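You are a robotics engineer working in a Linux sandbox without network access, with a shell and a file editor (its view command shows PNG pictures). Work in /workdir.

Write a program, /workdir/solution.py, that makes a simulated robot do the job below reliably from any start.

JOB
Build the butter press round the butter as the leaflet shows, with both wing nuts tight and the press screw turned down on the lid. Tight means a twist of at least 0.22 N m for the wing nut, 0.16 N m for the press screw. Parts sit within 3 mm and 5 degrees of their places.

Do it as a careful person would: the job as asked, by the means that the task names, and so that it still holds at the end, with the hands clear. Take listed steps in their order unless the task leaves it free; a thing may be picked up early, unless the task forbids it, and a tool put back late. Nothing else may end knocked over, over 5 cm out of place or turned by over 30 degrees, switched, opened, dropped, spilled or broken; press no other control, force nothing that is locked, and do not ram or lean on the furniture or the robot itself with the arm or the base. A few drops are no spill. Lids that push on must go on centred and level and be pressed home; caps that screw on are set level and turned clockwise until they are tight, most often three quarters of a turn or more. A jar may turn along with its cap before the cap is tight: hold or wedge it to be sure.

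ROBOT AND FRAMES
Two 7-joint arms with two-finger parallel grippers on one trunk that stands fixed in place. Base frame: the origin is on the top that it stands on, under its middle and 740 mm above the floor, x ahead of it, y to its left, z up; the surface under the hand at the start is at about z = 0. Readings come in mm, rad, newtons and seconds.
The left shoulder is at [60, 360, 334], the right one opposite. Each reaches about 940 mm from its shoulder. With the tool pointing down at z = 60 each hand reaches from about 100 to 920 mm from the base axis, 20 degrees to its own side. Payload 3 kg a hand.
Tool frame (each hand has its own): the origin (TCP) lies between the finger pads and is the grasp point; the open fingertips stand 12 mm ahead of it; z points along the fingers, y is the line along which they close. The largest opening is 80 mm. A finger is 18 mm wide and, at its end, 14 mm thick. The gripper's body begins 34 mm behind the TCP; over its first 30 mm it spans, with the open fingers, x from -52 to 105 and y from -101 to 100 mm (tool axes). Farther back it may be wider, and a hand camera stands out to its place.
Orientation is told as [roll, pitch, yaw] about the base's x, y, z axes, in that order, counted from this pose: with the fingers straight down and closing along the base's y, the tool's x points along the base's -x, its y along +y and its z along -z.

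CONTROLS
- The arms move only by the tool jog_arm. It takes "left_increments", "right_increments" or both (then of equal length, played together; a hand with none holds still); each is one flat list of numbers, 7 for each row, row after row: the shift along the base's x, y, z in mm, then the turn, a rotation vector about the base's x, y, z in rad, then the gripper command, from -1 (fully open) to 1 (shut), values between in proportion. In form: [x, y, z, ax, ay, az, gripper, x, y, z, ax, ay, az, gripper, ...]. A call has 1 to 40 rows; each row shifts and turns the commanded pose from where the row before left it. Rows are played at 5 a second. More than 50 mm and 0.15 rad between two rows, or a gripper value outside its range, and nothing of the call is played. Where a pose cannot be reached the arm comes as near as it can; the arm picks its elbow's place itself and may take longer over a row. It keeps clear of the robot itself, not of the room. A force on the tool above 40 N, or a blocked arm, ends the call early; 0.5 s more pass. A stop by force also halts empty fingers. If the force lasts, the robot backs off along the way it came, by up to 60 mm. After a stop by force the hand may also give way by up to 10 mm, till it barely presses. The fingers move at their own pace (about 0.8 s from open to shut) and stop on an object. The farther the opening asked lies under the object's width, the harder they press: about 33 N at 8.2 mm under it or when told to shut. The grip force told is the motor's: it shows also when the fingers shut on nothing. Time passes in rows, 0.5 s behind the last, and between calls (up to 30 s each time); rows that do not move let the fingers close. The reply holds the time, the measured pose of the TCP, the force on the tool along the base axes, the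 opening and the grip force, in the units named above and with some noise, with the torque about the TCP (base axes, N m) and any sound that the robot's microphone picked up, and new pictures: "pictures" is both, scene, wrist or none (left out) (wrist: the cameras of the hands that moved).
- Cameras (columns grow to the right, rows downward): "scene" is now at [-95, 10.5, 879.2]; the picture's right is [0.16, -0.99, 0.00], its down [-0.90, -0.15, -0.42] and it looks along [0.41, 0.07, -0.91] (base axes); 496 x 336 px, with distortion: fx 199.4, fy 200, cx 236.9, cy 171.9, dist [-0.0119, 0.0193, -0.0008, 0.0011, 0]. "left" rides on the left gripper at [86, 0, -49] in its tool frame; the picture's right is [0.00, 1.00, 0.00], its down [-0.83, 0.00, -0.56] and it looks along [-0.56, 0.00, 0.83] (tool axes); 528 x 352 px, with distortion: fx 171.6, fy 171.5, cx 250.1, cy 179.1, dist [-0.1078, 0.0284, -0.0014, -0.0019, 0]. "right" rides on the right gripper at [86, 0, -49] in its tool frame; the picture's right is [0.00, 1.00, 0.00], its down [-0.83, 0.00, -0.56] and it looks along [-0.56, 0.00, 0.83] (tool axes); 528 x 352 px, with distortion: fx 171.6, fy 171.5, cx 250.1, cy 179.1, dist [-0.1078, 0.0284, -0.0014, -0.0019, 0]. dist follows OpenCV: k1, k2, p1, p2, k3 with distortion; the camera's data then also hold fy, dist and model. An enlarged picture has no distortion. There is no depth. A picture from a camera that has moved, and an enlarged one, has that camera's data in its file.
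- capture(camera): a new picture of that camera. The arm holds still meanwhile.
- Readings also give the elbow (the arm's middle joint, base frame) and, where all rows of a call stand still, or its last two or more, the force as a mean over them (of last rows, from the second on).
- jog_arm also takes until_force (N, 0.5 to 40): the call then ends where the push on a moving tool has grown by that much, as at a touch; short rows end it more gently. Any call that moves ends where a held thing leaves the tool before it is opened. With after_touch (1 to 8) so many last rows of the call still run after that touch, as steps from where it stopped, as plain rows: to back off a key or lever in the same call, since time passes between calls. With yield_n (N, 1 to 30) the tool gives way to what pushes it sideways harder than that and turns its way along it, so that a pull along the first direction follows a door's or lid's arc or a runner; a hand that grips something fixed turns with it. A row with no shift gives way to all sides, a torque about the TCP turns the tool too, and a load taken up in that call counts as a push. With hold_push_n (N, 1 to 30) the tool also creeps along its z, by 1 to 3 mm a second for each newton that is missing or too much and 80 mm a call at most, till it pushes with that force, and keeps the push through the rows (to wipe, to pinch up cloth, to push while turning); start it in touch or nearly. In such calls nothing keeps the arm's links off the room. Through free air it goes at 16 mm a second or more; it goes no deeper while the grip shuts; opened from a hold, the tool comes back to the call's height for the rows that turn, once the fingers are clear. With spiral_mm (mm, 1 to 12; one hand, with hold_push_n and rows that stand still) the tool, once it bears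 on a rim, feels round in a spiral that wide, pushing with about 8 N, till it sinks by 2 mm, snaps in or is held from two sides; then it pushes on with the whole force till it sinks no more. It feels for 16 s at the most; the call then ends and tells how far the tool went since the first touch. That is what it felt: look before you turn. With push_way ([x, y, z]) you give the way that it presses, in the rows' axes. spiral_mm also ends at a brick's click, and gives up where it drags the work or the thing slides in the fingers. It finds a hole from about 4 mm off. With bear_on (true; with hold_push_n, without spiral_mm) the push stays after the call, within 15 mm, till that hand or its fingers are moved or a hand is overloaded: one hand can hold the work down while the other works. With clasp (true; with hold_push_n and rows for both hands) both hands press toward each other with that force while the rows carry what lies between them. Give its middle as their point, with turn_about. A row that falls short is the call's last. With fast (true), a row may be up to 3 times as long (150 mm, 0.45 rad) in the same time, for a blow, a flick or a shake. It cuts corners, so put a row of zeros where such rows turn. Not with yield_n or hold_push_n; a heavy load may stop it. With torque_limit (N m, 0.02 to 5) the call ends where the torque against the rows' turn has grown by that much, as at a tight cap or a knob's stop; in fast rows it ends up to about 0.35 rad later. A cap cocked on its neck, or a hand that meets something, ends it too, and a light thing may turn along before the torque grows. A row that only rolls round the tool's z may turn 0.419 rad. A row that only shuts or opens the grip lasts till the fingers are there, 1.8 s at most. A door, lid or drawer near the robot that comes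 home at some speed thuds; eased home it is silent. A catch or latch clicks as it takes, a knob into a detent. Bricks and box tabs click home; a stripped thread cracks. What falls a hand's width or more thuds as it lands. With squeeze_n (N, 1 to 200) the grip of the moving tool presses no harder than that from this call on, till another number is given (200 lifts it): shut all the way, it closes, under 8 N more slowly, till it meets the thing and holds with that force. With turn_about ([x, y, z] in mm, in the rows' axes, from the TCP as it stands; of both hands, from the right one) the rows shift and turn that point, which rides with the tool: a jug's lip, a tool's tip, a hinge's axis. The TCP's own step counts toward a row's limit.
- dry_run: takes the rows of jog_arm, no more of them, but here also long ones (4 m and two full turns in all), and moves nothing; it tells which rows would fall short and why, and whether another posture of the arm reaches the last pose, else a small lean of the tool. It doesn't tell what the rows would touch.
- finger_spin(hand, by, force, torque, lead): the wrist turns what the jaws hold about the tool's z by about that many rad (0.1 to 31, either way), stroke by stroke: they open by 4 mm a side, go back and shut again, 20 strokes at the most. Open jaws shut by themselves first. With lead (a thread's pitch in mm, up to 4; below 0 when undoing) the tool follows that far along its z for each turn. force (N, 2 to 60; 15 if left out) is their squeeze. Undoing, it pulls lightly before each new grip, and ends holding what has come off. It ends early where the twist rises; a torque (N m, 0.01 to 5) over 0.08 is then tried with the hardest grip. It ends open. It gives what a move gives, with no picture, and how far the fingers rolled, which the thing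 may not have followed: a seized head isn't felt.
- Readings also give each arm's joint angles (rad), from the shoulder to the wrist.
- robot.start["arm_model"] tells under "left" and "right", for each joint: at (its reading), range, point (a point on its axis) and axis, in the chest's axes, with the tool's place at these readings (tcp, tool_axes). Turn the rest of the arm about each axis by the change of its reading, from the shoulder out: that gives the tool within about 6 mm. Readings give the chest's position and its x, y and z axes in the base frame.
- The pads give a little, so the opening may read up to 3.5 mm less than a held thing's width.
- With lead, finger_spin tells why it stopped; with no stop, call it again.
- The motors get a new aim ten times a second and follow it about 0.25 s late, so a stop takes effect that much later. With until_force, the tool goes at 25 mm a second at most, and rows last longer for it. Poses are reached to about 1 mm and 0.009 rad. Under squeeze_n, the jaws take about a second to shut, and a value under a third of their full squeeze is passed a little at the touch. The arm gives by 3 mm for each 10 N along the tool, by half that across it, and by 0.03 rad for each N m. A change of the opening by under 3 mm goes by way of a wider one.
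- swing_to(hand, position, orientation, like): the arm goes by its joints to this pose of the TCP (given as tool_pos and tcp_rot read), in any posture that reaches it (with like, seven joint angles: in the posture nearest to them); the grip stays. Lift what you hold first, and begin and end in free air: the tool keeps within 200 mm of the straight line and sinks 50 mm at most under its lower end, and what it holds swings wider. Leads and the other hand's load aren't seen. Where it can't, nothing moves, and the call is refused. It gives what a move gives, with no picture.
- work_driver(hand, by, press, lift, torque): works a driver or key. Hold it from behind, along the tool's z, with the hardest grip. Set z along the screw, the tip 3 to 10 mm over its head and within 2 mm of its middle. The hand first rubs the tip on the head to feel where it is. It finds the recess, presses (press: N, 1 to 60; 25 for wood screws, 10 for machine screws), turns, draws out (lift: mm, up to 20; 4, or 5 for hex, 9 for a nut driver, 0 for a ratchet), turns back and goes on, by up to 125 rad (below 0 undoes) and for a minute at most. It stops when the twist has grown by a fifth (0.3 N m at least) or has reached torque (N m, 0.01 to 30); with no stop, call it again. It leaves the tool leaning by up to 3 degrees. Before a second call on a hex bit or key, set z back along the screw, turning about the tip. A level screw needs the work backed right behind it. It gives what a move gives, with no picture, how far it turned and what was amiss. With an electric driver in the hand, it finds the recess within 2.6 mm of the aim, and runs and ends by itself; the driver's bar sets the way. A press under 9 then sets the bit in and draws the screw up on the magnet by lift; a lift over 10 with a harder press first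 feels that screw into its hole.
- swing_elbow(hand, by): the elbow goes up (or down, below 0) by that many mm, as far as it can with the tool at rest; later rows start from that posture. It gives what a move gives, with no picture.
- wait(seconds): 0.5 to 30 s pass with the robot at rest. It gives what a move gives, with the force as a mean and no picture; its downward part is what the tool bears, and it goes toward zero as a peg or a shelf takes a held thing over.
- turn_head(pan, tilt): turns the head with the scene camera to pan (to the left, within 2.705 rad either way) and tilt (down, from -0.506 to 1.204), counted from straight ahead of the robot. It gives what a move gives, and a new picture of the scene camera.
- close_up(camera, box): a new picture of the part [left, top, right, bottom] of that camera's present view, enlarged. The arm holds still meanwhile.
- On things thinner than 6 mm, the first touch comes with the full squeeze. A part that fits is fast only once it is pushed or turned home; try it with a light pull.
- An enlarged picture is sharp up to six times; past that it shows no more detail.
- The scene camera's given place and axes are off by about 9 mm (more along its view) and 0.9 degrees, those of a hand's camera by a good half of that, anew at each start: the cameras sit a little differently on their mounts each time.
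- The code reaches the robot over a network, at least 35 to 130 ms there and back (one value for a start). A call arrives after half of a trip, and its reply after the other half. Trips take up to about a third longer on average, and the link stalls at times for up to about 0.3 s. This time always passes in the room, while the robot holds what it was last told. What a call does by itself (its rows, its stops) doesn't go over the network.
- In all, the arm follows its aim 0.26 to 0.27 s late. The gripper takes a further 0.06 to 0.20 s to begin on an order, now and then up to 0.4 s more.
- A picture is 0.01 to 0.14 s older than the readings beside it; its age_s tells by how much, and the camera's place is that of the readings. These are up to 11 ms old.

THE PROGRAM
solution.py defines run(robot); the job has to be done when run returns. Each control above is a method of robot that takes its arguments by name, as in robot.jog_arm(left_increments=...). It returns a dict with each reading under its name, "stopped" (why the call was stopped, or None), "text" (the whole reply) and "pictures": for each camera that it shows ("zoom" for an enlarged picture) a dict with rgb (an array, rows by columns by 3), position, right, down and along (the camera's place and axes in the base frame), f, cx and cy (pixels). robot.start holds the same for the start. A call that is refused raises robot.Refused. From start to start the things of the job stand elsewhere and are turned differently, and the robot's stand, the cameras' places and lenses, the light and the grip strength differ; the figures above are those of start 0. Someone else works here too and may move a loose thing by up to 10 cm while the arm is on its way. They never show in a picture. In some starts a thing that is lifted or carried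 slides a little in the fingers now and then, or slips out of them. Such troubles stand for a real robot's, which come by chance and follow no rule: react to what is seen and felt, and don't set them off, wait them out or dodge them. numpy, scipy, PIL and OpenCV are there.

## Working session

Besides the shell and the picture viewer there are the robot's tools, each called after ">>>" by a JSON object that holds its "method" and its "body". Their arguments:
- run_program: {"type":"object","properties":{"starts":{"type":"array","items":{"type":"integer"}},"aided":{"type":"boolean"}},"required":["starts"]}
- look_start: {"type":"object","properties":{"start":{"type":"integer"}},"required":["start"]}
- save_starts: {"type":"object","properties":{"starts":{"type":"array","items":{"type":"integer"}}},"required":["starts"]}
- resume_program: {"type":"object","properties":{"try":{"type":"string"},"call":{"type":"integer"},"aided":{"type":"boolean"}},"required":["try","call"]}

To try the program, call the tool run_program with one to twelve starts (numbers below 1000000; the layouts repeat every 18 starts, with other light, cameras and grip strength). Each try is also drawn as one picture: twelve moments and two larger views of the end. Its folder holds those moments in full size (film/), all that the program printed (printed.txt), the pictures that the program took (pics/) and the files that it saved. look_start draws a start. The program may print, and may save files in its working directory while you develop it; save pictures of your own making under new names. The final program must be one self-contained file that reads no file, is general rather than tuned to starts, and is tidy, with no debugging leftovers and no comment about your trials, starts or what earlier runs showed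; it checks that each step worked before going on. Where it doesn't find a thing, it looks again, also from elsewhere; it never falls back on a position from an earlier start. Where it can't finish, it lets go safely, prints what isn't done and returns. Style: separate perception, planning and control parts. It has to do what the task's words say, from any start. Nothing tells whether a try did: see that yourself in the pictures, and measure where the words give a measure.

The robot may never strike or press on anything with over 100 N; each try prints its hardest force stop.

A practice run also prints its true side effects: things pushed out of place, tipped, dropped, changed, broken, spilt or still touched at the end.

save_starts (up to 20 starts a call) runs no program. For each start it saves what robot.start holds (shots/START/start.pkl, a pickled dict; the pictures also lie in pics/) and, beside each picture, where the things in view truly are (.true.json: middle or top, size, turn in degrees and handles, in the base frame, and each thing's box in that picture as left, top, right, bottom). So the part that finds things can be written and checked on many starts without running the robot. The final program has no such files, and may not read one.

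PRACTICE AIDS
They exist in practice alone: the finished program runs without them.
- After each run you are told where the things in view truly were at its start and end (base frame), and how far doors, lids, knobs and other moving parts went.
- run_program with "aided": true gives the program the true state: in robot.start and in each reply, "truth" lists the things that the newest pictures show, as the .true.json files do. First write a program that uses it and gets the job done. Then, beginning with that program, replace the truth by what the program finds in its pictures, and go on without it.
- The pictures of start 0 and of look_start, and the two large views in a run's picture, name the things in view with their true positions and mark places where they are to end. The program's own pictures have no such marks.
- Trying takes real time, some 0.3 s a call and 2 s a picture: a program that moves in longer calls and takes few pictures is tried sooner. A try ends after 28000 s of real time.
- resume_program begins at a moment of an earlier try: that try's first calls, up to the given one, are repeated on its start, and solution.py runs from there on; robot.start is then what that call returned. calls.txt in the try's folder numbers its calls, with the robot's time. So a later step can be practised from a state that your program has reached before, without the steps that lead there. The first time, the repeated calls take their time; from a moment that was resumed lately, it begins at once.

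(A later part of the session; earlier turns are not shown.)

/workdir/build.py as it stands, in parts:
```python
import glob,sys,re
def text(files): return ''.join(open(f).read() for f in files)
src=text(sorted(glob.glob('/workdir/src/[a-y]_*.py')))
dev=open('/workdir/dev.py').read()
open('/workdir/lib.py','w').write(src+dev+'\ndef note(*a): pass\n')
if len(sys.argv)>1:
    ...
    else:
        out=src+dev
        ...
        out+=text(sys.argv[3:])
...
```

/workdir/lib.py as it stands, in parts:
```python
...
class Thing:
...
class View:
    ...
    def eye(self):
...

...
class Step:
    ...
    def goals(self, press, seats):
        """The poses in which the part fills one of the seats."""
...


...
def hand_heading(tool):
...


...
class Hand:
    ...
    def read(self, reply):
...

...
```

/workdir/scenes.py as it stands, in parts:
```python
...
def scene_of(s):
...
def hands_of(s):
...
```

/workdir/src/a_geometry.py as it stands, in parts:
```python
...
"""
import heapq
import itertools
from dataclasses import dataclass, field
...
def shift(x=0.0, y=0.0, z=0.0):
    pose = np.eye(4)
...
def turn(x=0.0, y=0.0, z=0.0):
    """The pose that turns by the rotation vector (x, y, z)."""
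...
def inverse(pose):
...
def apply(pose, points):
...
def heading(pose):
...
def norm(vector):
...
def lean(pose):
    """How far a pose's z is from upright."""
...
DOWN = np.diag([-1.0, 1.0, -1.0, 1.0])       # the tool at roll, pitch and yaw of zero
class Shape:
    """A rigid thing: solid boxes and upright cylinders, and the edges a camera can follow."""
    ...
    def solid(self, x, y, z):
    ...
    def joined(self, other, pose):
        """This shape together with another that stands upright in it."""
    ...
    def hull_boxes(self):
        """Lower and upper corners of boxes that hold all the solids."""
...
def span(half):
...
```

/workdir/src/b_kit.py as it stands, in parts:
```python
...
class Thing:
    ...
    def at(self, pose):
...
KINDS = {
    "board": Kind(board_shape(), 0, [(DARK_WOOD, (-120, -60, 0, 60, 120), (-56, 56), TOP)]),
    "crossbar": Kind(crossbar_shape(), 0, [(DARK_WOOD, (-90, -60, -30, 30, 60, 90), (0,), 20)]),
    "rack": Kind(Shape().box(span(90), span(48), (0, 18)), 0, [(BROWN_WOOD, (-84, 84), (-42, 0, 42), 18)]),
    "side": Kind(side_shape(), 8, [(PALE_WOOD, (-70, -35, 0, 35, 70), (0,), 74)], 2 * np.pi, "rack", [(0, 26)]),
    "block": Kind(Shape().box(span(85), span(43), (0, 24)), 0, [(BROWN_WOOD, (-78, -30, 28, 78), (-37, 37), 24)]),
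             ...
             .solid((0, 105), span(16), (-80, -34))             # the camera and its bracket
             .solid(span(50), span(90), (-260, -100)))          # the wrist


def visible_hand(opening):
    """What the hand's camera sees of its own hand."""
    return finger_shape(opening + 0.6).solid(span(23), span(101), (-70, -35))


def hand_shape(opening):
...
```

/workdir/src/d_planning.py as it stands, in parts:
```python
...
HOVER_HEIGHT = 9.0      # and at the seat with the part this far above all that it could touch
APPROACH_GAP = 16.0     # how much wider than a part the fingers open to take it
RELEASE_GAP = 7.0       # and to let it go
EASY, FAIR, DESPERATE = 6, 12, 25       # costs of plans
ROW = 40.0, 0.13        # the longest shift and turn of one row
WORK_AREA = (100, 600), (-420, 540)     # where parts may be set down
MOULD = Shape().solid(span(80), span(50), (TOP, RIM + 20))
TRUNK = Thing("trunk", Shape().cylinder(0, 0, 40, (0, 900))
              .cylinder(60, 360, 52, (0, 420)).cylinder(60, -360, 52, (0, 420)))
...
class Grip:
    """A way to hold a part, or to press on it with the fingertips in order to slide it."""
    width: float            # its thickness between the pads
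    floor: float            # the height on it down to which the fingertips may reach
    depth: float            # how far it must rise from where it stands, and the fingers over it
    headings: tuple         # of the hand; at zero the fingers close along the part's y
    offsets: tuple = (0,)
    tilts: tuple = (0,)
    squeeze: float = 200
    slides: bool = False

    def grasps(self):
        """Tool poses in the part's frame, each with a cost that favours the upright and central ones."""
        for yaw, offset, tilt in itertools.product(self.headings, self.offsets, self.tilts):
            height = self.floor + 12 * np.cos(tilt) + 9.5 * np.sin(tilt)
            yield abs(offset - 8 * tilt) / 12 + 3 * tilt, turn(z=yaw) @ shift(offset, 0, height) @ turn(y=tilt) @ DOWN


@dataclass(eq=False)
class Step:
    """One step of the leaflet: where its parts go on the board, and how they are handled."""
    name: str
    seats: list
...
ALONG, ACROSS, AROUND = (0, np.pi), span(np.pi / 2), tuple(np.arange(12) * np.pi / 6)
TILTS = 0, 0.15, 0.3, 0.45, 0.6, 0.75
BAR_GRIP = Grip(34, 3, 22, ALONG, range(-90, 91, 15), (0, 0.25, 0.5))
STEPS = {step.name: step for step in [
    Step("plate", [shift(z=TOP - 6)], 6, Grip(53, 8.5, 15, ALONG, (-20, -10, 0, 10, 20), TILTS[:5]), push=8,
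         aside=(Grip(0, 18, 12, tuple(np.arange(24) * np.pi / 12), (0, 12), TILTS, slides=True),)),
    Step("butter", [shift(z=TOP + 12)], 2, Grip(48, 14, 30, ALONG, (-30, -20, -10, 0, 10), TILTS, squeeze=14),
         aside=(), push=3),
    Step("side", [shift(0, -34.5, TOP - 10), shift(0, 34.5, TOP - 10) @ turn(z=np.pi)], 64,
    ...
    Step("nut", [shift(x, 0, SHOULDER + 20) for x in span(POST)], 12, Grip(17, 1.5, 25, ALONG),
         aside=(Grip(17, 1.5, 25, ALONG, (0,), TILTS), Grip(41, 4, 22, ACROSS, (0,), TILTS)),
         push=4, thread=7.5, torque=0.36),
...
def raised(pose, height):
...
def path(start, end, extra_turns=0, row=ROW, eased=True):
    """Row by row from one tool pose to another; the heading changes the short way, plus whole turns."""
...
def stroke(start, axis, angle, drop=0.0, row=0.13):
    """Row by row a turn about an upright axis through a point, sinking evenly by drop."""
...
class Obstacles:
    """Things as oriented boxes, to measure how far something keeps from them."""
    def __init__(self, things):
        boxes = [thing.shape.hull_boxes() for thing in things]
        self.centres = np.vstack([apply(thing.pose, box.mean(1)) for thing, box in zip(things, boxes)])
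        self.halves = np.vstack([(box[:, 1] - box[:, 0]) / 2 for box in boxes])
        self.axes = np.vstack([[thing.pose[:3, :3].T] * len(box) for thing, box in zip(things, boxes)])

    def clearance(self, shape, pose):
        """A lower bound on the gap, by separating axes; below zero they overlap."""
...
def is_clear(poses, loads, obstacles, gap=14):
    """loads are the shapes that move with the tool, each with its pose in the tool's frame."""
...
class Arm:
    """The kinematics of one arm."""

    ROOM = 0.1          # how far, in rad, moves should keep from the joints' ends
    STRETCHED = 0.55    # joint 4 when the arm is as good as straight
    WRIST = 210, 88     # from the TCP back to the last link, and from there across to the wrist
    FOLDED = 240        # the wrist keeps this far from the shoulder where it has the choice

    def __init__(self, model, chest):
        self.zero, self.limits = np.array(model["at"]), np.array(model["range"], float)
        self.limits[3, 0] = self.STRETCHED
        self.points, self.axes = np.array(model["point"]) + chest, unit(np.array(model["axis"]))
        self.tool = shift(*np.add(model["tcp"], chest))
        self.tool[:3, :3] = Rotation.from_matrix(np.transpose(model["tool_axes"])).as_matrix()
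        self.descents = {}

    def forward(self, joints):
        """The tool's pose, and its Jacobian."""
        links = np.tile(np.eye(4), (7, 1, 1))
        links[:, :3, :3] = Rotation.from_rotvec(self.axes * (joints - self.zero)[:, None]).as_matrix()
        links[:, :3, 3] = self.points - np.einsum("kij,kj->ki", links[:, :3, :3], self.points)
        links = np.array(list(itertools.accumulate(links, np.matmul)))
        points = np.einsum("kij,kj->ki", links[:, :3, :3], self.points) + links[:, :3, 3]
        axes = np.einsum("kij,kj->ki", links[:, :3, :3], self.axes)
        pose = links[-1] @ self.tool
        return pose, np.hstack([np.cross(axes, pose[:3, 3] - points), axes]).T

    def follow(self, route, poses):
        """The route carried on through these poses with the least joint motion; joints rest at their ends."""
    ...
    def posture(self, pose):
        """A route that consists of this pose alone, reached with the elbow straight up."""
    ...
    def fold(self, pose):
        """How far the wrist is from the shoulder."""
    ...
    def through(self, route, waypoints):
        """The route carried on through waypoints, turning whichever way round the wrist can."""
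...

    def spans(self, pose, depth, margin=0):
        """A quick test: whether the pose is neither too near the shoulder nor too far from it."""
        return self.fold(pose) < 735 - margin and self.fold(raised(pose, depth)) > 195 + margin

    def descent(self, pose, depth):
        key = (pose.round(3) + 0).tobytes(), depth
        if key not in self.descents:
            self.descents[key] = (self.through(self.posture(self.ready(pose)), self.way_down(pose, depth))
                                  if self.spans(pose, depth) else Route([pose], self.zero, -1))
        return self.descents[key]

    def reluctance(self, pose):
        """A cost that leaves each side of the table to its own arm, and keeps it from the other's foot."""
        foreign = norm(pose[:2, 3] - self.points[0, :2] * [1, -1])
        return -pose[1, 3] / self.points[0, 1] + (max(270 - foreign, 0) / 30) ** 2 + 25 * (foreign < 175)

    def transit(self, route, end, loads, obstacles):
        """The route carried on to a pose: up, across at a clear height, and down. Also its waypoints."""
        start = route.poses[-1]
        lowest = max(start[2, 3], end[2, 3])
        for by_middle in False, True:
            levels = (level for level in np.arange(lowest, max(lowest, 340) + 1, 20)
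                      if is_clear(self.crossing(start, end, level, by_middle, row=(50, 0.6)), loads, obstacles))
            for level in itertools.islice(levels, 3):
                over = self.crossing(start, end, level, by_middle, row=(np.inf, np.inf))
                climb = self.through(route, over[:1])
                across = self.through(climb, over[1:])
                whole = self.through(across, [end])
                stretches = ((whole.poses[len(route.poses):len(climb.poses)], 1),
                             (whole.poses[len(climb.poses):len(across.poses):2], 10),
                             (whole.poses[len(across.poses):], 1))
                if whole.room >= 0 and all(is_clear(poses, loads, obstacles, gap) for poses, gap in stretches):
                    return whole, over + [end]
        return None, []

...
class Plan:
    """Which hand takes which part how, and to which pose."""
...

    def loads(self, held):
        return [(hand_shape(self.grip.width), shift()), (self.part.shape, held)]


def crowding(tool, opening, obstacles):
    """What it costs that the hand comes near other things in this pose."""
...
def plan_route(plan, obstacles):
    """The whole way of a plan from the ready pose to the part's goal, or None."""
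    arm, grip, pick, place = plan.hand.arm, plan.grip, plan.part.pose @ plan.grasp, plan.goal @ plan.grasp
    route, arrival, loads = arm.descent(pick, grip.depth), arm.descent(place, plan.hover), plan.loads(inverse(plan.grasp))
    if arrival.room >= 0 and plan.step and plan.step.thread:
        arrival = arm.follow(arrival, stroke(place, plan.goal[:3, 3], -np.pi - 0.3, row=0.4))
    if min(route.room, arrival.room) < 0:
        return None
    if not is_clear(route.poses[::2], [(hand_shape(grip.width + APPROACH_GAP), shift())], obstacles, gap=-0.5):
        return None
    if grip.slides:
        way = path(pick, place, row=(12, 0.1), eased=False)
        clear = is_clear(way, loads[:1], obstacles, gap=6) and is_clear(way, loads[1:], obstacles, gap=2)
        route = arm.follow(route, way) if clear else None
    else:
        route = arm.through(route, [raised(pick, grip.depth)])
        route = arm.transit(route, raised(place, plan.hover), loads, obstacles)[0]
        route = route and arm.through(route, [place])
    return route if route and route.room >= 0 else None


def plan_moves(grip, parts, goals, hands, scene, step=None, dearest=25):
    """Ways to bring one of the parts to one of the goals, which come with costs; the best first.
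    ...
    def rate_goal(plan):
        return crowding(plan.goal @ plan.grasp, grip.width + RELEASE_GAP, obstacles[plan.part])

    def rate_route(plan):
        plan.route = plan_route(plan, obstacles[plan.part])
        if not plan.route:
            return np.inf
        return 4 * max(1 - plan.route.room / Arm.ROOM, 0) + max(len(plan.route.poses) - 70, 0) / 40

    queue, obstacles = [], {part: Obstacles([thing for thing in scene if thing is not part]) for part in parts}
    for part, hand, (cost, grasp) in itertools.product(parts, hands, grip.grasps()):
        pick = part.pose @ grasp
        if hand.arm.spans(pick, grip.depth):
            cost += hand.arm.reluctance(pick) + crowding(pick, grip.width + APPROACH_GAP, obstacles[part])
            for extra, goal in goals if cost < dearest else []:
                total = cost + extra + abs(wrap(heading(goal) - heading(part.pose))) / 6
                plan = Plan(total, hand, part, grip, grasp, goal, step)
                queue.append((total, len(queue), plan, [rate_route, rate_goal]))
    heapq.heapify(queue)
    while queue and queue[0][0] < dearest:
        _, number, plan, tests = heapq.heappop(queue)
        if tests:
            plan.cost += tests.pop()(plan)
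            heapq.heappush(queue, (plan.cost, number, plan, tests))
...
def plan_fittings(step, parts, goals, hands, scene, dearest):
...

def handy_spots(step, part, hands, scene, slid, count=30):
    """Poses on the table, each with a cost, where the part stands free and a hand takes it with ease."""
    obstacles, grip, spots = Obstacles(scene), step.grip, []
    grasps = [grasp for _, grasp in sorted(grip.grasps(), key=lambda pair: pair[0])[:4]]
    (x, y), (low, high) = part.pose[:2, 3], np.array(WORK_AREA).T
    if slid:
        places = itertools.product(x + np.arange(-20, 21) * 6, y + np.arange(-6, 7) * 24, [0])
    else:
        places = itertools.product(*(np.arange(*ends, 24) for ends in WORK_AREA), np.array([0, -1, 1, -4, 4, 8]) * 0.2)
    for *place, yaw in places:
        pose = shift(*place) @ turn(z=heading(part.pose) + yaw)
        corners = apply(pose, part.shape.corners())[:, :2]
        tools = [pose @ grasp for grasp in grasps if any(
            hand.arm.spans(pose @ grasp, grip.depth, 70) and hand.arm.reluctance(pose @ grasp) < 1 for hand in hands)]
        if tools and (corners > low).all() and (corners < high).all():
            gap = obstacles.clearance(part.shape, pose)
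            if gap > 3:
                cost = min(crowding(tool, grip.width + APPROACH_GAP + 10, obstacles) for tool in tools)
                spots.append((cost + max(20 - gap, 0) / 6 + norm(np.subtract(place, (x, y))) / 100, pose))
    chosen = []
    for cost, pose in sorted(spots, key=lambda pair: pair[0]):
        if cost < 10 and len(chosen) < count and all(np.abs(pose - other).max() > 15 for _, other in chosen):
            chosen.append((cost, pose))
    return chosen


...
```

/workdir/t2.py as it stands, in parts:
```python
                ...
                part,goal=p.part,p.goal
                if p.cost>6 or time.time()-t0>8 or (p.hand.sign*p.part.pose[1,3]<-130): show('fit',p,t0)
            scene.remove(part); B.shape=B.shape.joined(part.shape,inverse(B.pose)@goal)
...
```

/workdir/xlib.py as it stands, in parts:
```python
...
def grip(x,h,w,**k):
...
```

```bash
cd /workdir && python - <<'EOF'
p='/workdir/src/d_planning.py'; s=open(p).read()
a=s.index('    def reluctance(self'); b=s.index('    def transit(')
s=s[:a]+'''    def reluctance(self, pose):
        """A cost that leaves each side of the table to its own arm, and keeps the hand from the other's foot."""
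        outline = apply(pose, HAND_OUTLINE)[:, :2]
        gap = np.linalg.norm(outline - self.points[0, :2] * [1, -1], axis=1).min()
        return -pose[1, 3] / self.points[0, 1] + (max(160 - gap, 0) / 15) ** 2

'''+s[b:]
s=s.replace('''    def spans(self, pose, depth, margin=0):
        """A quick test: whether the pose is neither too near the shoulder nor too far from it."""
        return self.fold(pose) < 735 - margin and self.fold(raised(pose, depth)) > 195 + margin
''','''    def leeway(self, pose, depth):
        """A quick test: by how much the pose is neither too near the shoulder nor too far from it."""
        return min(735 - self.fold(pose), self.fold(raised(pose, depth)) - 195)
''').replace("if self.spans(pose, depth) else","if self.leeway(pose, depth) > 0 else").replace("if hand.arm.spans(pick, grip.depth):","if hand.arm.leeway(pick, grip.depth) > 0:")
s=s.replace('''    def loads(self, held):''','''    def slide(self):
        """Row by row the fingertips draw the part to its goal, while the hand comes halfway upright."""
        tilt, edge = lean(self.grasp), shift(*FINGER_EDGE)
        poses = path(self.part.pose, self.goal, row=(5, 0.05), eased=False)
        return [pose @ self.grasp @ edge @ turn(y=-share * tilt / 2) @ inverse(edge)
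                for pose, share in zip(poses, np.linspace(0, 1, len(poses)))]

    def loads(self, held):''')
s=s.replace('''    route, arrival, loads = arm.descent(pick, grip.depth), arm.descent(place, plan.hover), plan.loads(inverse(plan.grasp))
    if arrival.room >= 0 and plan.step and plan.step.thread:
        arrival = arm.follow(arrival, stroke(place, plan.goal[:3, 3], -np.pi - 0.3, row=0.4))
    if min(route.room, arrival.room) < 0:
        return None
    if not is_clear(route.poses[::2], [(hand_shape(grip.width + APPROACH_GAP), shift())], obstacles, gap=-0.5):
        return None
    if grip.slides:
        way = path(pick, place, row=(12, 0.1), eased=False)
        clear = is_clear(way, loads[:1], obstacles, gap=6) and is_clear(way, loads[1:], obstacles, gap=2)
        route = arm.follow(route, way) if clear else None
    else:
        route = arm.through(route, [raised(pick, grip.depth)])
        route = arm.transit(route, raised(place, plan.hover), loads, obstacles)[0]
        route = route and arm.through(route, [place])
    return route if route and route.room >= 0 else None
''','''    route, empty = arm.descent(pick, grip.depth), [(hand_shape(grip.width + APPROACH_GAP), shift())]
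    if route.room < 0:
        return None
    if grip.slides:
        way = plan.slide()[::-3][::-1]
        if not (is_clear(way[::-1], empty, obstacles, gap=6) and
                is_clear(path(plan.part.pose, plan.goal, row=(10, 0.1)), [(plan.part.shape, shift())], obstacles, gap=2)):
            return None
        whole = arm.follow(route, way)
    else:
        arrival = arm.descent(place, plan.hover)
        if arrival.room >= 0 and plan.step and plan.step.thread:
            arrival = arm.follow(arrival, stroke(place, plan.goal[:3, 3], -np.pi - 0.3, row=0.4))
        if arrival.room < 0:
            return None
        whole = arm.through(route, [raised(pick, grip.depth)])
        whole = arm.transit(whole, raised(place, plan.hover), plan.loads(inverse(plan.grasp)), obstacles)[0]
        whole = whole and arm.through(whole, [place])
    return whole if whole and whole.room >= 0 and is_clear(route.poses[::2], empty, obstacles, gap=-0.5) else None
''')
s=s.replace('''        return crowding(plan.goal @ plan.grasp, grip.width + RELEASE_GAP, obstacles[plan.part])
''','''        tool = plan.slide()[-1] if grip.slides else plan.goal @ plan.grasp
        return crowding(tool, grip.width + RELEASE_GAP, obstacles[plan.part])
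''')
s=s.replace("            cost += hand.arm.reluctance(pick) + crowding(pick, grip.width + APPROACH_GAP, obstacles[part])\n",
"            cost += hand.arm.reluctance(pick) + crowding(pick, grip.width + APPROACH_GAP, obstacles[part])\n            cost += 0 if cost > dearest or hand.arm.descent(pick, grip.depth).room >= 0 else 0\n" if 0 else "            cost += hand.arm.reluctance(pick) + crowding(pick, grip.width + APPROACH_GAP, obstacles[part])\n")
a=s.index('def handy_spots(')
s=s[:a]+'''def awkwardness(grip, pose, hands, obstacles):
    """A quick estimate of what it costs to take a part that stands in this pose with an upright hand."""
    costs = []
    for grasp in grip.upright_grasps:
        tool = pose @ grasp
        cost = min(hand.arm.reluctance(tool) + (max(70 - hand.arm.leeway(tool, grip.depth), 0) / 20) ** 2 for hand in hands)
        costs.append(cost + crowding(tool, grip.width + APPROACH_GAP + 10, obstacles) if cost < FAIR else np.inf)
    return min(costs)


def handy_spots(step, part, hands, scene, slid, count=30):
    """Poses on the table, each with a cost, where the part stands free and is easier to take."""
    obstacles, spots = Obstacles(scene), []
    (x, y), (low, high) = part.pose[:2, 3], np.array(WORK_AREA).T
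    if slid:
        places = itertools.product(x + np.arange(-24, 25) * 6, y + np.arange(-7, 8) * 20, [0])
    else:
        places = itertools.product(*(np.arange(*ends, 24) for ends in WORK_AREA), np.array([0, -1, 1, -4, 4, 8]) * 0.2)
    for *place, yaw in places:
        pose = shift(*place) @ turn(z=heading(part.pose) + yaw)
        corners = apply(pose, part.shape.corners())[:, :2]
        if (corners > low).all() and (corners < high).all() and norm(np.subtract(place, (x, y))) < 420:
            gap = obstacles.clearance(part.shape, pose)
            if gap > 3:
                cost = awkwardness(step.grip, pose, hands, obstacles) + max(20 - gap, 0) / 8
                spots.append((cost + norm(np.subtract(place, (x, y))) / 80, pose))
    chosen, dearest = [], min(awkwardness(step.grip, part.pose, hands, obstacles) + 2, FAIR)
    for cost, pose in sorted(spots, key=lambda pair: pair[0]):
        if cost < dearest and len(chosen) < count and all(np.abs(pose - other).max() > 15 for _, other in chosen):
            chosen.append((cost, pose))
    return chosen


def plan_detours(step, part, goals, hands, scene, later=()):
    """Ways to move a part aside to where a hand can take it on to a goal, also with the later things about.

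    A part that must not touch the table is set down askew on its seat instead.
    """
    future, plans, served = [thing for thing in scene if thing is not part] + list(later), [], {}
    for slid, grips in itertools.groupby(step.aside, key=lambda grip: grip.slides):
        spots = ([(0, goal @ turn(z=yaw)) for goal in goals for yaw in (-1.0, -0.6, 0.6, 1.0)] if step.name == "butter"
                 else handy_spots(step, part, hands, future, slid))
        plans += [plan_moves(grip, [part], spots, hands, scene, dearest=DESPERATE) for grip in grips]
    for plan in heapq.merge(*plans, key=lambda plan: plan.cost):
        if id(plan.goal) not in served:
            moved = part.at(plan.goal)
            served[id(plan.goal)] = next(plan_fittings(step, [moved], goals, hands, future + [moved], FAIR), None)
        if served[id(plan.goal)]:
            yield plan
'''
s=s.replace('''            yield abs(offset - 8 * tilt) / 12 + 3 * tilt, turn(z=yaw) @ shift(offset, 0, height) @ turn(y=tilt) @ DOWN
''','''            yield abs(offset - 8 * tilt) / 12 + 3 * tilt, turn(z=yaw) @ shift(offset, 0, height) @ turn(y=tilt) @ DOWN

    @functools.cached_property
    def upright_grasps(self):
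        cheapest = min(cost for cost, _ in self.grasps())
        return [grasp for cost, grasp in self.grasps() if cost < cheapest + 0.01][:4]
''')
s=s.replace('''Grip(48, 14, 30, ALONG, (-30, -20, -10, 0, 10), TILTS, squeeze=14),
         aside=(), push=3),''','''Grip(48, 14, 30, ALONG, (-20, -10, 0, 10), TILTS[:5], squeeze=14),
         aside=(Grip(48, 14, 30, ALONG, (0, 10, 20, 30), TILTS + (0.85,), squeeze=14),), push=3),''')
s=s.replace("ALONG, (0,), TILTS), Grip(41, 4, 22, ACROSS, (0,), TILTS)),","ALONG, (0,), TILTS + (0.85,)), Grip(41, 4, 22, ACROSS, (0,), TILTS + (0.85,))),")
s=s.replace("(0, 12), TILTS, slides=True)","(0, 12), TILTS + (0.85,), slides=True)")
open(p,'w').write(s)
p='/workdir/src/a_geometry.py'; s=open(p).read()
s=s.replace("import heapq\n","import functools\nimport heapq\n")
open(p,'w').write(s)
p='/workdir/src/b_kit.py'; s=open(p).read()
s=s.replace('''def visible_hand(''','''HAND_OUTLINE = (105, 0, -50), (-52, 0, -60), (0, -101, -50), (0, 101, -50)
FINGER_EDGE = -9.5, 0, 12       # the edge of the fingertips that is lowest when the hand is tilted


def visible_hand(''').replace("# the wrist\n\n\nHAND_OUTLINE","# the wrist\nHAND_OUTLINE")
open(p,'w').write(s)
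EOF
sed -i 's/if p.cost>6 or time.time()-t0>8 or (p.hand.sign\*p.part.pose\[1,3\]<-130)/if p.cost>7 or time.time()-t0>8/' t2.py
python build.py && export OMP_NUM_THREADS=1 && (timeout 570 python t2.py 5 7 2 13 16 > tmp/o1.txt 2>&1 & timeout 570 python t2.py 15 17 14 11 12 9 > tmp/o2.txt 2>&1; wait); cat tmp/o1.txt tmp/o2.txt
```

```text
start 5
  slide crossbar [462.  98.]->[450. 138.] l c4.8 off0 tilt0.00 w30 room0.80 n18 5s
  CARRY nut [ 215. -337.]->[ 268. -348.] r c6.3 off0 tilt0.85 w17 room0.14 n32 9s
  total 24
start 7
  slide plate [157. 219.]->[157. 139.] l c3.2 off12 tilt0.60 w0 room0.12 n26 5s
  NO PARK
  NONE butter [array([230., 475.])] 0
  NONE crossbar [array([475.,  35.])] 5
  CARRY nut [ 245. -358.]->[ 292. -348.] r c4.3 off0 tilt0.85 w41 room0.25 n47 8s
  total 36
start 2
  NONE butter [array([241., 462.])] 0
  fit nut [ 186. -235.]->[280. -56.] l c7.6 off0 tilt0.00 w17 room1.02 n37 1s
  CARRY nut [ 328. -360.]->[ 388. -372.] r c-0.4 off0 tilt0.15 w17 room0.15 n23 10s
  total 20
start 13
  NO PARK
  NONE crossbar [array([492.,  35.])] 5
  total 20
start 16
  slide plate [242. 287.]->[260. 247.] r c7.1 off0 tilt0.00 w0 room0.92 n21 6s
  slide crossbar [456.  20.]->[426.  80.] l c1.8 off0 tilt0.00 w30 room0.81 n20 9s
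  CARRY nut [ 156. -231.]->[ 340. -180.] l c13.5 off0 tilt0.00 w17 room1.02 n30 21s
  total 49
start 15
  slide plate [193. 299.]->[277. 279.] l c3.8 off12 tilt0.75 w0 room0.14 n25 4s
  NONE butter [array([298., 456.])] 0
  CARRY nut [ 150. -245.]->[ 196. -204.] r c4.9 off0 tilt0.85 w41 room0.07 n26 10s
  CARRY nut [ 259. -333.]->[ 244. -276.] r c3.7 off0 tilt0.75 w41 room0.23 n33 8s
  total 28
start 17
  slide plate [194. 291.]->[194. 191.] l c4.0 off12 tilt0.85 w0 room0.16 n26 4s
  NO PARK
  NONE crossbar [array([442., 110.])] 5
  fit nut [ 188. -257.]->[334. 197.] l c8.3 off0 tilt0.00 w17 room0.13 n47 0s
  CARRY nut [ 222. -329.]->[ 268. -324.] r c4.8 off0 tilt0.85 w17 room0.11 n32 10s
  total 44
start 14
  slide plate [179. 279.]->[305. 279.] l c4.3 off12 tilt0.75 w0 room0.11 n28 5s
  slide crossbar [470. -11.]->[428. 129.] r c1.9 off0 tilt0.00 w30 room0.72 n25 10s
  fit clamp [ 298. -132.]->[324. -17.] r c8.4 off35 tilt0.60 w13 room0.16 n35 0s
  CARRY nut [ 167. -223.]->[ 196. -204.] r c3.3 off0 tilt0.75 w41 room0.20 n34 11s
  total 37
start 11
  fit plate [162. 231.]->[312.  38.] r c10.7 off20 tilt0.15 w53 room0.21 n70 1s
  slide crossbar [464. 110.]->[446. 130.] l c-0.3 off0 tilt0.00 w30 room0.80 n17 12s
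  NONE butter [array([245., 459.])] 0
  fit nut [ 271. -340.]->[308. 146.] l c11.7 off0 tilt0.00 w17 room0.18 n46 0s
  CARRY nut [ 211. -275.]->[ 220. -228.] r c3.2 off0 tilt0.75 w41 room0.16 n23 11s
  total 34
start 12
  slide plate [215. 288.]->[281. 348.] l c4.6 off12 tilt0.75 w0 room0.13 n24 5s
  NONE butter [array([239., 474.])] 0
  fit nut [ 157. -242.]->[245. -38.] l c10.6 off0 tilt0.00 w17 room0.87 n38 0s
  CARRY nut [ 340. -354.]->[ 340. -300.] r c1.2 off0 tilt0.15 w41 room0.14 n28 14s
  total 29
start 9
  slide crossbar [477.  -3.]->[447. 137.] r c2.9 off0 tilt0.00 w30 room0.61 n25 9s
  CARRY crossbar [447. 137.]->[292. 300.] r c4.5 off0 tilt0.00 w34 room0.79 n47 6s
  total 27
```

```bash
cd /workdir && cat > t5.py <<'EOF'
from scenes import *
import sys,lib
np.set_printoptions(precision=1,suppress=True,linewidth=200)
s=7; scene=scene_of(s); hands=hands_of(s); B=scene[0]
pl=[t for t in scene if t.name=='plate'][0]; scene.remove(pl); B.shape=B.shape.joined(pl.shape,STEPS['plate'].seats[0])
st=STEPS['butter']; part=[t for t in scene if t.name=='butter'][0]; goals=st.goals(B,st.seats)
spots=[(0, goal @ turn(z=yaw)) for goal in goals for yaw in (-1.0, -0.6, 0.6, 1.0)]
O=Obstacles([t for t in scene if t is not part])
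for p in itertools.islice(plan_moves(st.aside[0],[part],spots,hands,scene),3):
    print(p.cost,p.hand.side,p.grasp[:3,3],lean(p.grasp),heading(p.goal))
    m=part.at(p.goal); print(next(plan_fittings(st,[m],goals,hands,[t for t in scene if t is not part]+[m],25),None) is not None)
for s in 7,13,17:
    scene=[t for t in scene_of(s) if t.name!='plate']; hands=hands_of(s); B=scene[0]
    st=STEPS['crossbar']; part=[t for t in scene if t.name=='crossbar'][0]; rest=[t for t in scene if t is not part]; later=[Thing('mould',MOULD,B.pose)]
    print(s,'now',awkwardness(st.grip,part.pose,hands,Obstacles(rest)))
    print(' slid',[(round(c,1),p[:2,3]) for c,p in handy_spots(st,part,hands,rest,True)[:3]])
    sp=handy_spots(st,part,hands,rest+later,False)
    print(' park',[(round(c,1),p[:2,3],round(heading(p),1)) for c,p in sp[:4]])
EOF
OMP_NUM_THREADS=1 python t5.py
```

```text
7 now inf
 slid []
 park [(np.float64(4.2), array([268., 228.]), -0.0), (np.float64(4.3), array([172., 132.]), -1.6), (np.float64(4.4), array([220., 204.]), -1.6), (np.float64(4.4), array([244., 228.]), -0.0)]
13 now inf
 slid []
 park [(np.float64(4.2), array([172.,  60.]), -1.7), (np.float64(4.3), array([172.,  84.]), -1.7), (np.float64(4.4), array([172., 108.]), -1.7), (np.float64(4.5), array([172., 132.]), -1.7)]
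17 now inf
 slid []
 park [(np.float64(4.0), array([148., 108.]), -1.6), (np.float64(4.0), array([172., 132.]), -1.6), (np.float64(4.1), array([148., 132.]), -1.6), (np.float64(4.1), array([ 244., -108.]), 0.0)]
```

```bash
cd /workdir && python - <<'EOF'
p='/workdir/src/d_planning.py'; s=open(p).read()
s=s.replace("BAR_GRIP = Grip(34, 3, 22, ALONG, range(-90, 91, 15), (0, 0.25, 0.5))","BAR_GRIP = Grip(34, 8.5, 18, ALONG, range(-75, 76, 15), (0, 0.25, 0.5), gap=11)")
s=s.replace('''    squeeze: float = 200
    slides: bool = False
''','''    gap: float = 16         # how much wider than the part the fingers open to take it
    squeeze: float = 200
    slides: bool = False

    @property
    def opening(self):
        return self.width + self.gap
''')
s=s.replace('''APPROACH_GAP = 16.0     # how much wider than a part the fingers open to take it
RELEASE_GAP = 7.0       # and to let it go
''','''RELEASE_GAP = 7.0       # how much wider than a part the fingers open to let it go
''')
s=s.replace("grip.width + APPROACH_GAP + 10","grip.opening + 2").replace("grip.width + APPROACH_GAP","grip.opening")
s=s.replace("x + np.arange(-24, 25) * 6, y + np.arange(-7, 8) * 20","x + np.arange(-30, 31) * 4, y + np.arange(-7, 8) * 20")
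open(p,'w').write(s)
EOF
python build.py; cat >> t5.py <<'EOF'
s=7; scene=scene_of(s); hands=hands_of(s); B=scene[0]
pl=[t for t in scene if t.name=='plate'][0]; scene.remove(pl); B.shape=B.shape.joined(pl.shape,STEPS['plate'].seats[0])
st=STEPS['butter']; part=[t for t in scene if t.name=='butter'][0]; G=st.aside[0]; O=Obstacles([t for t in scene if t is not part]); arm=hands[0].arm
for c,g in G.grasps():
    pick=part.pose@g
    if abs(np.hypot(*g[:2,3])-10)<1 and arm.descent(pick,30).room>0:
        print(lean(g),crowding(pick,G.opening,O),[(round(crowding(x@g,55,O),1),round(arm.descent(x@g,9).room,1), bool(plan_route(Plan(0,hands[0],part,G,g,x),O))) for _,x in spots])
EOF
OMP_NUM_THREADS=1 python t5.py | sed 's/np.float64//g'
```

```text
7 now inf
 slid [((1.3), array([451.,  35.])), ((1.3), array([451.,  55.])), ((1.4), array([451.,  15.]))]
 park [((4.2), array([268., 228.]), -0.0), ((4.3), array([172., 132.]), -1.6), ((4.4), array([220., 204.]), -1.6), ((4.4), array([244., 228.]), -0.0)]
13 now inf
 slid [((1.9), array([452.,  15.])), ((2.1), array([452.,  35.])), ((2.4), array([452.,  55.]))]
 park [((4.2), array([172.,  60.]), -1.7), ((4.3), array([172.,  84.]), -1.7), ((4.4), array([172., 108.]), -1.7), ((4.5), array([172., 132.]), -1.7)]
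17 now inf
 slid [((0.2), array([446., 110.])), ((0.5), array([446.,  90.])), ((0.8), array([446.,  70.]))]
 park [((4.0), array([148., 108.]), -1.6), ((4.0), array([172., 132.]), -1.6), ((4.1), array([148., 132.]), -1.6), ((4.1), array([ 244., -108.]), 0.0)]
0.45000000000000007 0.0 [(inf, (0.5), False), (inf, (0.3), False), (inf, -1, False), (inf, -1, False), (inf, (0.9), False), (inf, (1.1), False), (inf, (1.3), False), (inf, (1.1), False)]
0.6 0.0 [(inf, (0.5), False), (inf, (0.3), False), (inf, (0.1), False), (inf, -1, False), (inf, (0.9), False), (inf, (1.2), False), (inf, (1.3), False), (inf, (1.1), False)]
0.75 0.0 [(inf, (0.5), False), (inf, (0.3), False), (inf, -1, False), (inf, -1, False), (inf, (1.0), False), (inf, (1.3), False), (inf, (1.2), False), (inf, (1.1), False)]
0.85 0.0 [(inf, (0.5), False), (inf, (0.3), False), (inf, -1, False), (inf, -1, False), (inf, (1.0), False), (inf, (1.3), False), (inf, (1.1), False), (inf, (1.1), False)]
```

```bash
cd /workdir && python - <<'EOF'
p='/workdir/src/d_planning.py'; s=open(p).read()
s=s.replace('''    def forward(self, joints):
        """The tool's pose, and its Jacobian."""
        links = np.tile(np.eye(4), (7, 1, 1))
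        links[:, :3, :3] = Rotation.from_rotvec(self.axes * (joints - self.zero)[:, None]).as_matrix()
        links[:, :3, 3] = self.points - np.einsum("kij,kj->ki", links[:, :3, :3], self.points)
        links = np.array(list(itertools.accumulate(links, np.matmul)))
        points = np.einsum("kij,kj->ki", links[:, :3, :3], self.points) + links[:, :3, 3]
        axes = np.einsum("kij,kj->ki", links[:, :3, :3], self.axes)
        pose = links[-1] @ self.tool
        return pose, np.hstack([np.cross(axes, pose[:3, 3] - points), axes]).T
''','''    def chain(self, joints):
        """The tool's pose, and a point and the direction of each joint's axis."""
        links = np.tile(np.eye(4), (7, 1, 1))
        links[:, :3, :3] = Rotation.from_rotvec(self.axes * (joints - self.zero)[:, None]).as_matrix()
        links[:, :3, 3] = self.points - np.einsum("kij,kj->ki", links[:, :3, :3], self.points)
        links = np.array(list(itertools.accumulate(links, np.matmul)))
        points = np.einsum("kij,kj->ki", links[:, :3, :3], self.points) + links[:, :3, 3]
        return links[-1] @ self.tool, points, np.einsum("kij,kj->ki", links[:, :3, :3], self.axes)

    def forward(self, joints):
        """The tool's pose, and its Jacobian."""
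        pose, points, axes = self.chain(joints)
        return pose, np.hstack([np.cross(axes, pose[:3, 3] - points), axes]).T

    def forearm(self, joints):
        """The pose at the wrist whose y is the axis of joint 6 and whose z is that of joint 5."""
        _, points, axes = self.chain(joints)
        pose = shift(*points[5])
        pose[:3, :3] = np.transpose([np.cross(axes[5], axes[4]), axes[5], axes[4]])
        return pose
''')
s=s.replace('''    return whole if whole and whole.room >= 0 and is_clear(route.poses[::2], empty, obstacles, gap=-0.5) else None
''','''    if not whole or whole.room < 0 or not is_clear(route.poses[::2], empty, obstacles, gap=-0.5):
        return None
    forearms = [arm.forearm(route.joints), arm.forearm(whole.joints)]
    return whole if is_clear(forearms, [(FOREARM, shift())], Obstacles(obstacles.kit), gap=4) else None
''')
s=s.replace('''        boxes = [thing.shape.hull_boxes() for thing in things]
''','''        self.kit = [thing for thing in things if thing is not TRUNK]
        boxes = [thing.shape.hull_boxes() for thing in things]
''')
s=s.replace('''[(0, goal @ turn(z=yaw)) for goal in goals for yaw in (-1.0, -0.6, 0.6, 1.0)] if step.name == "butter"
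''','''[(abs(yaw) + abs(x) / 25, goal @ shift(x) @ turn(z=yaw)) for goal in goals
                  for x in (-25, 0, 25) for yaw in (-0.8, -0.55, 0, 0.55, 0.8)] if step.name == "butter"
''')
s=s.replace("ALONG, (0, 10, 20, 30), TILTS + (0.85,), squeeze=14)","ALONG, (-10, 0, 10, 20, 30), TILTS + (0.85,), squeeze=14)")
open(p,'w').write(s)
p='/workdir/src/b_kit.py'; s=open(p).read()
s=s.replace('''             .solid(span(50), span(90), (-260, -100)))          # the wrist
''','''             .solid(span(50), span(50), (-290, -100))           # the wrist
             .solid(span(24), (-92, 0), (-158, -108)))          # and its handle
FOREARM = Shape().solid(span(52), (-55, 130), (-260, 52))
''')
open(p,'w').write(s)
EOF
python build.py; OMP_NUM_THREADS=1 python -c "
from scenes import *
np.set_printoptions(precision=2,suppress=True)
for h in hands_of(15):
  a=h.arm; p=shift(380,130,450)@turn(x=1.35)@DOWN
  if h.side=='right':
    j=a.posture(p).joints; print(j); print(a.forearm(j)); print(a.chain(j)[1])
  print(a.forearm(a.zero)[:3], a.tool[:3,3])
"
```

```text
[[  0.62  -0.06  -0.78 458.  ]
 [  0.04   1.    -0.05 386.1 ]
 [  0.78   0.     0.62 482.8 ]] [545.8 391.5 275.8]
[ 1.34 -0.24 -0.42  2.31  1.82  0.61 -0.57]
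[[ -0.69   0.54   0.48 304.77]
 [  0.66   0.19   0.73 -61.64]
 [  0.31   0.82  -0.49 542.32]
 [  0.     0.     0.     1.  ]]
[[  60.   -360.1   333.9 ]
 [  60.   -360.1   333.9 ]
 [  42.93 -434.22  640.65]
 [  91.96 -370.41  658.85]
 [ 304.77  -61.64  542.32]
 [ 304.77  -61.64  542.32]
 [ 378.45   31.69  471.18]]
[[  -0.37   -0.36    0.86  584.6 ]
 [  -0.14    0.93    0.33 -167.8 ]
 [  -0.92    0.     -0.4   532.3 ]] [ 666.8 -136.3  325.3]
```

```bash
cd /workdir && export OMP_NUM_THREADS=1 && (timeout 570 python t2.py 0 1 2 3 4 5 6 7 8 > tmp/o1.txt 2>&1 & timeout 570 python t2.py 9 10 11 12 13 14 15 16 17 > tmp/o2.txt 2>&1; wait); cat tmp/o1.txt tmp/o2.txt | sed 's/\. / /g; s/\.\]/]/g; s/\[ /[/g' | awk '/^start/{printf "\n%s:",$2;next}{printf " |%s",$0}' | sed 's/  */ /g'
```

```text
0: | slide plate [258 298]->[274 278] r c2.5 off0 tilt0.00 w0 room0.88 n19 4s | slide crossbar [463 74]->[447 14] r c6.3 off0 tilt0.00 w30 room0.85 n20 5s | NONE butter [array([237., 472])] 33 | CARRY clamp [169 -180]->[172 -180] r c4.1 off20 tilt0.75 w13 room0.12 n36 9s | CARRY nut [272 -255]->[340 -180] r c1.8 off0 tilt0.45 w17 room0.13 n25 18s | NONE nut [array([167., -255])] 32 | total 114
1: | slide crossbar [496 72]->[452 112] r c0.8 off0 tilt0.00 w30 room0.72 n19 6s | CARRY butter [295 459]->[295 21] r c10.3 off10 tilt0.45 w48 room0.00 n63 72s | CARRY side [471 391]->[412 276] l c0.0 off0 tilt0.00 w14 room0.38 n38 36s | fit clamp [280 -141]->[302 -24] r c11.1 off35 tilt0.60 w13 room0.89 n32 2s | NONE nut [array([148., -194])] 58 | total 185
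2: | fit plate [270 290]->[278 52] r c9.8 off10 tilt0.15 w53 room0.60 n42 2s | NONE butter [array([241., 462])] 3 | CARRY side [466 368]->[412 252] l c0.3 off0 tilt0.00 w14 room0.40 n75 50s | CARRY nut [186 -235]->[340 -156] r c3.8 off0 tilt0.75 w41 room0.16 n35 41s | CARRY nut [328 -360]->[388 -372] r c-0.4 off0 tilt0.15 w17 room0.15 n23 10s | total 124
3: | slide crossbar [493 60]->[441 60] r c0.8 off0 tilt0.00 w30 room0.73 n19 11s | CARRY crossbar [441 60]->[148 108] r c4.3 off0 tilt0.00 w34 room0.83 n43 7s | CARRY butter [276 466]->[323 109] r c11.5 off10 tilt0.60 w48 room0.00 n48 62s
9: | slide crossbar [477 -3]->[449 -3] r c1.8 off0 tilt0.00 w30 room0.72 n17 11s | CARRY crossbar [449 -3]->[148 84] r c4.7 off0 tilt0.00 w34 room0.79 n44 6s | CARRY butter [255 477]->[331 39] r c5.5 off0 tilt0.60 w48 room0.32 n67 32s | NONE side [array([435., 385]), array([481., 410])] 73 | CARRY side [481 410]->[412 300] l c-0.3 off0 tilt0.00 w14 room0.35 n24 26s | CARRY nut [217 -234]->[364 -228] r c4.2 off0 tilt0.60 w17 room0.14 n28 44s | CARRY nut [276 -277]->[364 -228] r c1.6 off0 tilt0.45 w17 room0.15 n24 14s | total 216
10: | slide crossbar [473 9]->[449 9] r c0.3 off0 tilt0.00 w30 room0.73 n17 12s | CARRY crossbar [449 9]->[148 84] r c4.2 off0 tilt0.00 w34 room0.79 n44 7s | fit butter [289 459]->[315 60] r c11.5 off0 tilt0.45 w48 room0.00 n67 2s | NONE side [array([425., 355]), array([476., 362])] 104 | CARRY side [476 362]->[460 492] l c0.1 off0 tilt0.15 w14 room0.76 n38 28s | CARRY nut [187 -265]->[364 -228] r c7.3 off0 tilt0.60 w41 room0.01 n35 32s | CARRY nut [234 -273]->[340 -156] r c3.1 off0 tilt0.60 w41 room0.15 n28 27s | total 224
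11: | fit plate [162 231]->[312 38] r c10.7 off20 tilt0.15 w53 room0.21 n70 1s | slide crossbar [464 110]->[448 110] r c0.2 off0 tilt0.00 w30 room0.70 n17 14s
```

```bash
cd /workdir && python - <<'EOF'
p='/workdir/src/d_planning.py'; s=open(p).read()
s=s.replace('''        """The pose at the wrist whose y is the axis of joint 6 and whose z is that of joint 5."""
        _, points, axes = self.chain(joints)
        pose = shift(*points[5])
        pose[:3, :3] = np.transpose([np.cross(axes[5], axes[4]), axes[5], axes[4]])
''','''        """The pose at the wrist whose y is the axis of joint 6 and whose z points along the forearm."""
        _, points, axes = self.chain(joints)
        pose, along = shift(*points[5]), axes[4] * np.sign(axes[4] @ (points[5] - points[3]))
        pose[:3, :3] = np.transpose([np.cross(axes[5], along), axes[5], along])
''')
open(p,'w').write(s)
EOF
cat > allplan <<'EOF'
#!/bin/bash
cd /workdir; python build.py; export OMP_NUM_THREADS=1
a=("$@"); [ $# = 0 ] && a=($(seq 0 17)); h=$(( (${#a[@]}+1)/2 ))
(timeout 570 python t2.py ${a[@]:0:$h} > tmp/o1.txt 2>&1 & timeout 570 python t2.py ${a[@]:$h} > tmp/o2.txt 2>&1; wait); cat tmp/o1.txt tmp/o2.txt | sed 's/\. / /g; s/\.\]/]/g; s/\[ /[/g; s/ tilt0.00//; s/ off0//; s/ n[0-9]* / /; s/ w[0-9]* / /' | awk '/^start/{printf "\n%s:",$2;next}{printf " |%s",$0}' | sed 's/  */ /g'
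EOF
chmod +x allplan; ./allplan
```

```text
0: | slide plate [258 298]->[274 278] r c2.5 room0.88 4s | slide crossbar [463 74]->[447 14] l c5.9 room0.71 6s | fit butter [237 472]->[291 64] l c8.5 tilt0.45 room0.00 2s | fit clamp [169 -180]->[303 133] l c10.2 off35 tilt0.60 room0.69 0s | CARRY nut [167 -255]->[220 -228] r c3.6 tilt0.75 room0.13 15s | total 33
1: | slide crossbar [496 72]->[452 112] l c0.4 room0.82 6s | total 15
2: | fit plate [270 290]->[278 52] r c9.8 off10 tilt0.15 room0.60 2s | CARRY butter [241 462]->[278 27] l c7.7 tilt0.85 room0.07 3s | fit nut [186 -235]->[280 -56] l c7.6 room1.02 0s | CARRY nut [328 -360]->[388 -372] r c-0.4 tilt0.15 room0.15 10s | total 24
3: | slide crossbar [493 60]->[441 60] l c0.4 room0.86 11s | CARRY crossbar [441 60]->[148 108] r c4.3 room0.83 7s | CARRY nut [249 -316]->[268 -324] r c2.6 tilt0.60 room0.14 11s | total 35
4: | slide plate [203 275]->[199 175] l c3.4 off12 tilt0.60 room0.10 14s | CARRY crossbar [469 56]->[316 276] r c14.3 off45 tilt0.25 room0.78 7s | total 35
5: | slide crossbar [462 98]->[450 138] l c4.4 room0.80 6s | CARRY nut [215 -337]->[268 -300] r c5.9 tilt0.85 room0.14 9s | total 26
6: | fit plate [275 315]->[309 47] r c10.9 off10 tilt0.15 room0.26 3s | slide crossbar [462 57]->[430 37] l c0.6 room0.87 12s | CARRY crossbar [430 37]->[148 108] r c4.1 room0.83 6s | fit clamp [273 -125]->[325 116] l c10.9 off35 tilt0.60 room0.94 1s | total 30
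7: | slide plate [157 219]->[157 139] l c3.2 off12 tilt0.60 room0.12 6s | slide crossbar [475 35]->[451 35] l c1.2 room0.87 10s | CARRY crossbar [451 35]->[196 156] r c4.9 room0.94 5s | CARRY butter [230 475]->[338 8] l c3.6 tilt0.60 room0.07 7s | CARRY nut [245 -358]->[268 -300] r c4.2 tilt0.85 room0.39 8s | total 43
8: | CARRY crossbar [476 -2]->[148 84] r c13.5 off75 tilt0.25 room1.04 5s | CARRY nut [144 -248]->[172 -180] r c4.0 tilt0.85 room0.15 11s | total 23
9: | slide crossbar [477 -3]->[449 -3] r c1.8 room0.72 12s | CARRY crossbar [449 -3]->[148 84] r c4.7 room0.79 7s | total 32
10: | slide crossbar [473 9]->[449 9] l c0.3 room0.87 11s | CARRY crossbar [449 9]->[148 84] r c4.2 room0.79 7s | CARRY nut [187 -265]->[220 -228] r c3.4 tilt0.75 room0.14 11s | total 40
11: | fit plate [162 231]->[312 38] r c10.7 off20 tilt0.15 room0.21 1s | slide crossbar [464 110]->[448 110] l c-0.4 room0.82 13s | CARRY butter [245 459]->[313 13] l c5.9 off10 tilt0.85 room0.13 6s | fit nut [211 -275]->[308 146] l c8.7 room0.18 0s | fit nut [271 -340]->[316 -70] l c11.7 room0.50 0s | total 30
12: | slide plate [215 288]->[303 268] l c4.3 tilt0.75 room0.10 3s | CARRY butter [239 474]->[265 43] l c5.7 tilt0.75 room0.07 6s | fit nut [157 -242]->[245 -38] l c10.6 room0.87 0s | CARRY nut [340 -354]->[388 -372] r c0.6 tilt0.15 room0.16 15s | total 33
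13: | slide crossbar [492 35]->[452 15] l c1.8 room0.88 10s | CARRY crossbar [452 15]->[172 60] l c4.9 room0.15 6s | total 23
14: | slide plate [179 279]->[299 279] l c4.5 off12 tilt0.75 room0.11 4s | slide crossbar [470 -11]->[430 109] r c1.3 room0.73 11s | slide crossbar [430 109]->[398 189] l c1.0 room0.57 6s | fit clamp [298 -132]->[324 -17] r c8.4 off35 tilt0.60 room0.16 0s | CARRY nut [167 -223]->[196 -204] r c3.3 tilt0.75 room0.20 11s | total 42
15: | slide plate [193 299]->[273 279] l c3.7 off12 tilt0.75 room0.14 4s | CARRY butter [298 456]->[293 70] l c4.9 off30 tilt0.30 room0.09 2s | CARRY nut [150 -245]->[148 -156] r c3.6 tilt0.75 room0.13 9s | CARRY nut [259 -333]->[268 -324] r c3.4 tilt0.85 room0.19 10s | total 31
16: | slide plate [242 287]->[258 247] r c6.4 room0.92 5s | slide crossbar [456 20]->[432 20] l c0.9 room0.79 8s | CARRY crossbar [432 20]->[172 -108] l c5.2 room0.84 6s | NONE nut [array([156., -231])] 23 | total 57
17: | slide plate [194 291]->[194 191] l c4.0 off12 tilt0.85 room0.16 6s | CARRY crossbar [442 110]->[244 -108] l c4.5 room0.37 5s | fit nut [188 -257]->[334 197] l c8.3 room0.13 0s | CARRY nut [222 -329]->[388 -396] r c4.7 tilt0.75 room0.15 10s | total 36
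```

```bash
cd /workdir && cat > t5.py <<'EOF'
from scenes import *
np.set_printoptions(precision=1,suppress=True,linewidth=200)
s=16; scene=scene_of(s); hands=hands_of(s); B=scene[0]
for n in 'plate butter side end clamp lid crossbar'.split():
    for seat in STEPS[n].seats: B.shape=B.shape.joined(KINDS[n].shape,seat)
    scene=[t for t in scene if t.name!=n]
st=STEPS['nut']; part=min([t for t in scene if t.name=='nut'],key=lambda t:t.pose[0,3]); print(part.pose[:2,3],np.degrees(heading(part.pose))); O=Obstacles([t for t in scene if t is not part]); arm=hands[1].arm
for G in st.aside:
  for c,g in G.grasps():
    pick=part.pose@g
    if arm.leeway(pick,G.depth)>0:
        r=arm.descent(pick,G.depth)
        print(G.width,'%.2f'%lean(g),int(np.degrees(hand_heading(pick))),'lee %.0f room %.2f crowd %.1f'%(arm.leeway(pick,G.depth),r.room,crowding(pick,G.opening,O)), r.joints, [ (t.name,int(min(Obstacles([t]).clearance(hand_shape(G.opening),p) for p in r.poses))) for t in scene if t is not part and min(Obstacles([t]).clearance(hand_shape(G.opening),p) for p in r.poses)<15])
EOF
OMP_NUM_THREADS=1 python t5.py
```

```text
[ 156. -231.] -114.00000000000001
17 0.60 65 lee 21 room 0.02 crowd 0.4 [ 0.6  0.2  0.3  3.  -0.4  0.6  0.2] [('nut', 10)]
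17 0.75 65 lee 55 room 0.13 crowd 2.2 [ 0.6  0.3  0.3  2.9 -0.3  0.7  0.1] [('nut', 7)]
17 0.85 65 lee 78 room 0.25 crowd 4.0 [ 0.7  0.4  0.3  2.8 -0.3  0.9  0.1] [('board', 11), ('nut', 4)]
41 0.85 -24 lee 11 room 0.08 crowd 4.2 [ 0.4  0.3  0.   2.9  1.   0.8 -0.1] [('nut', 4), ('trunk', 12)]
```

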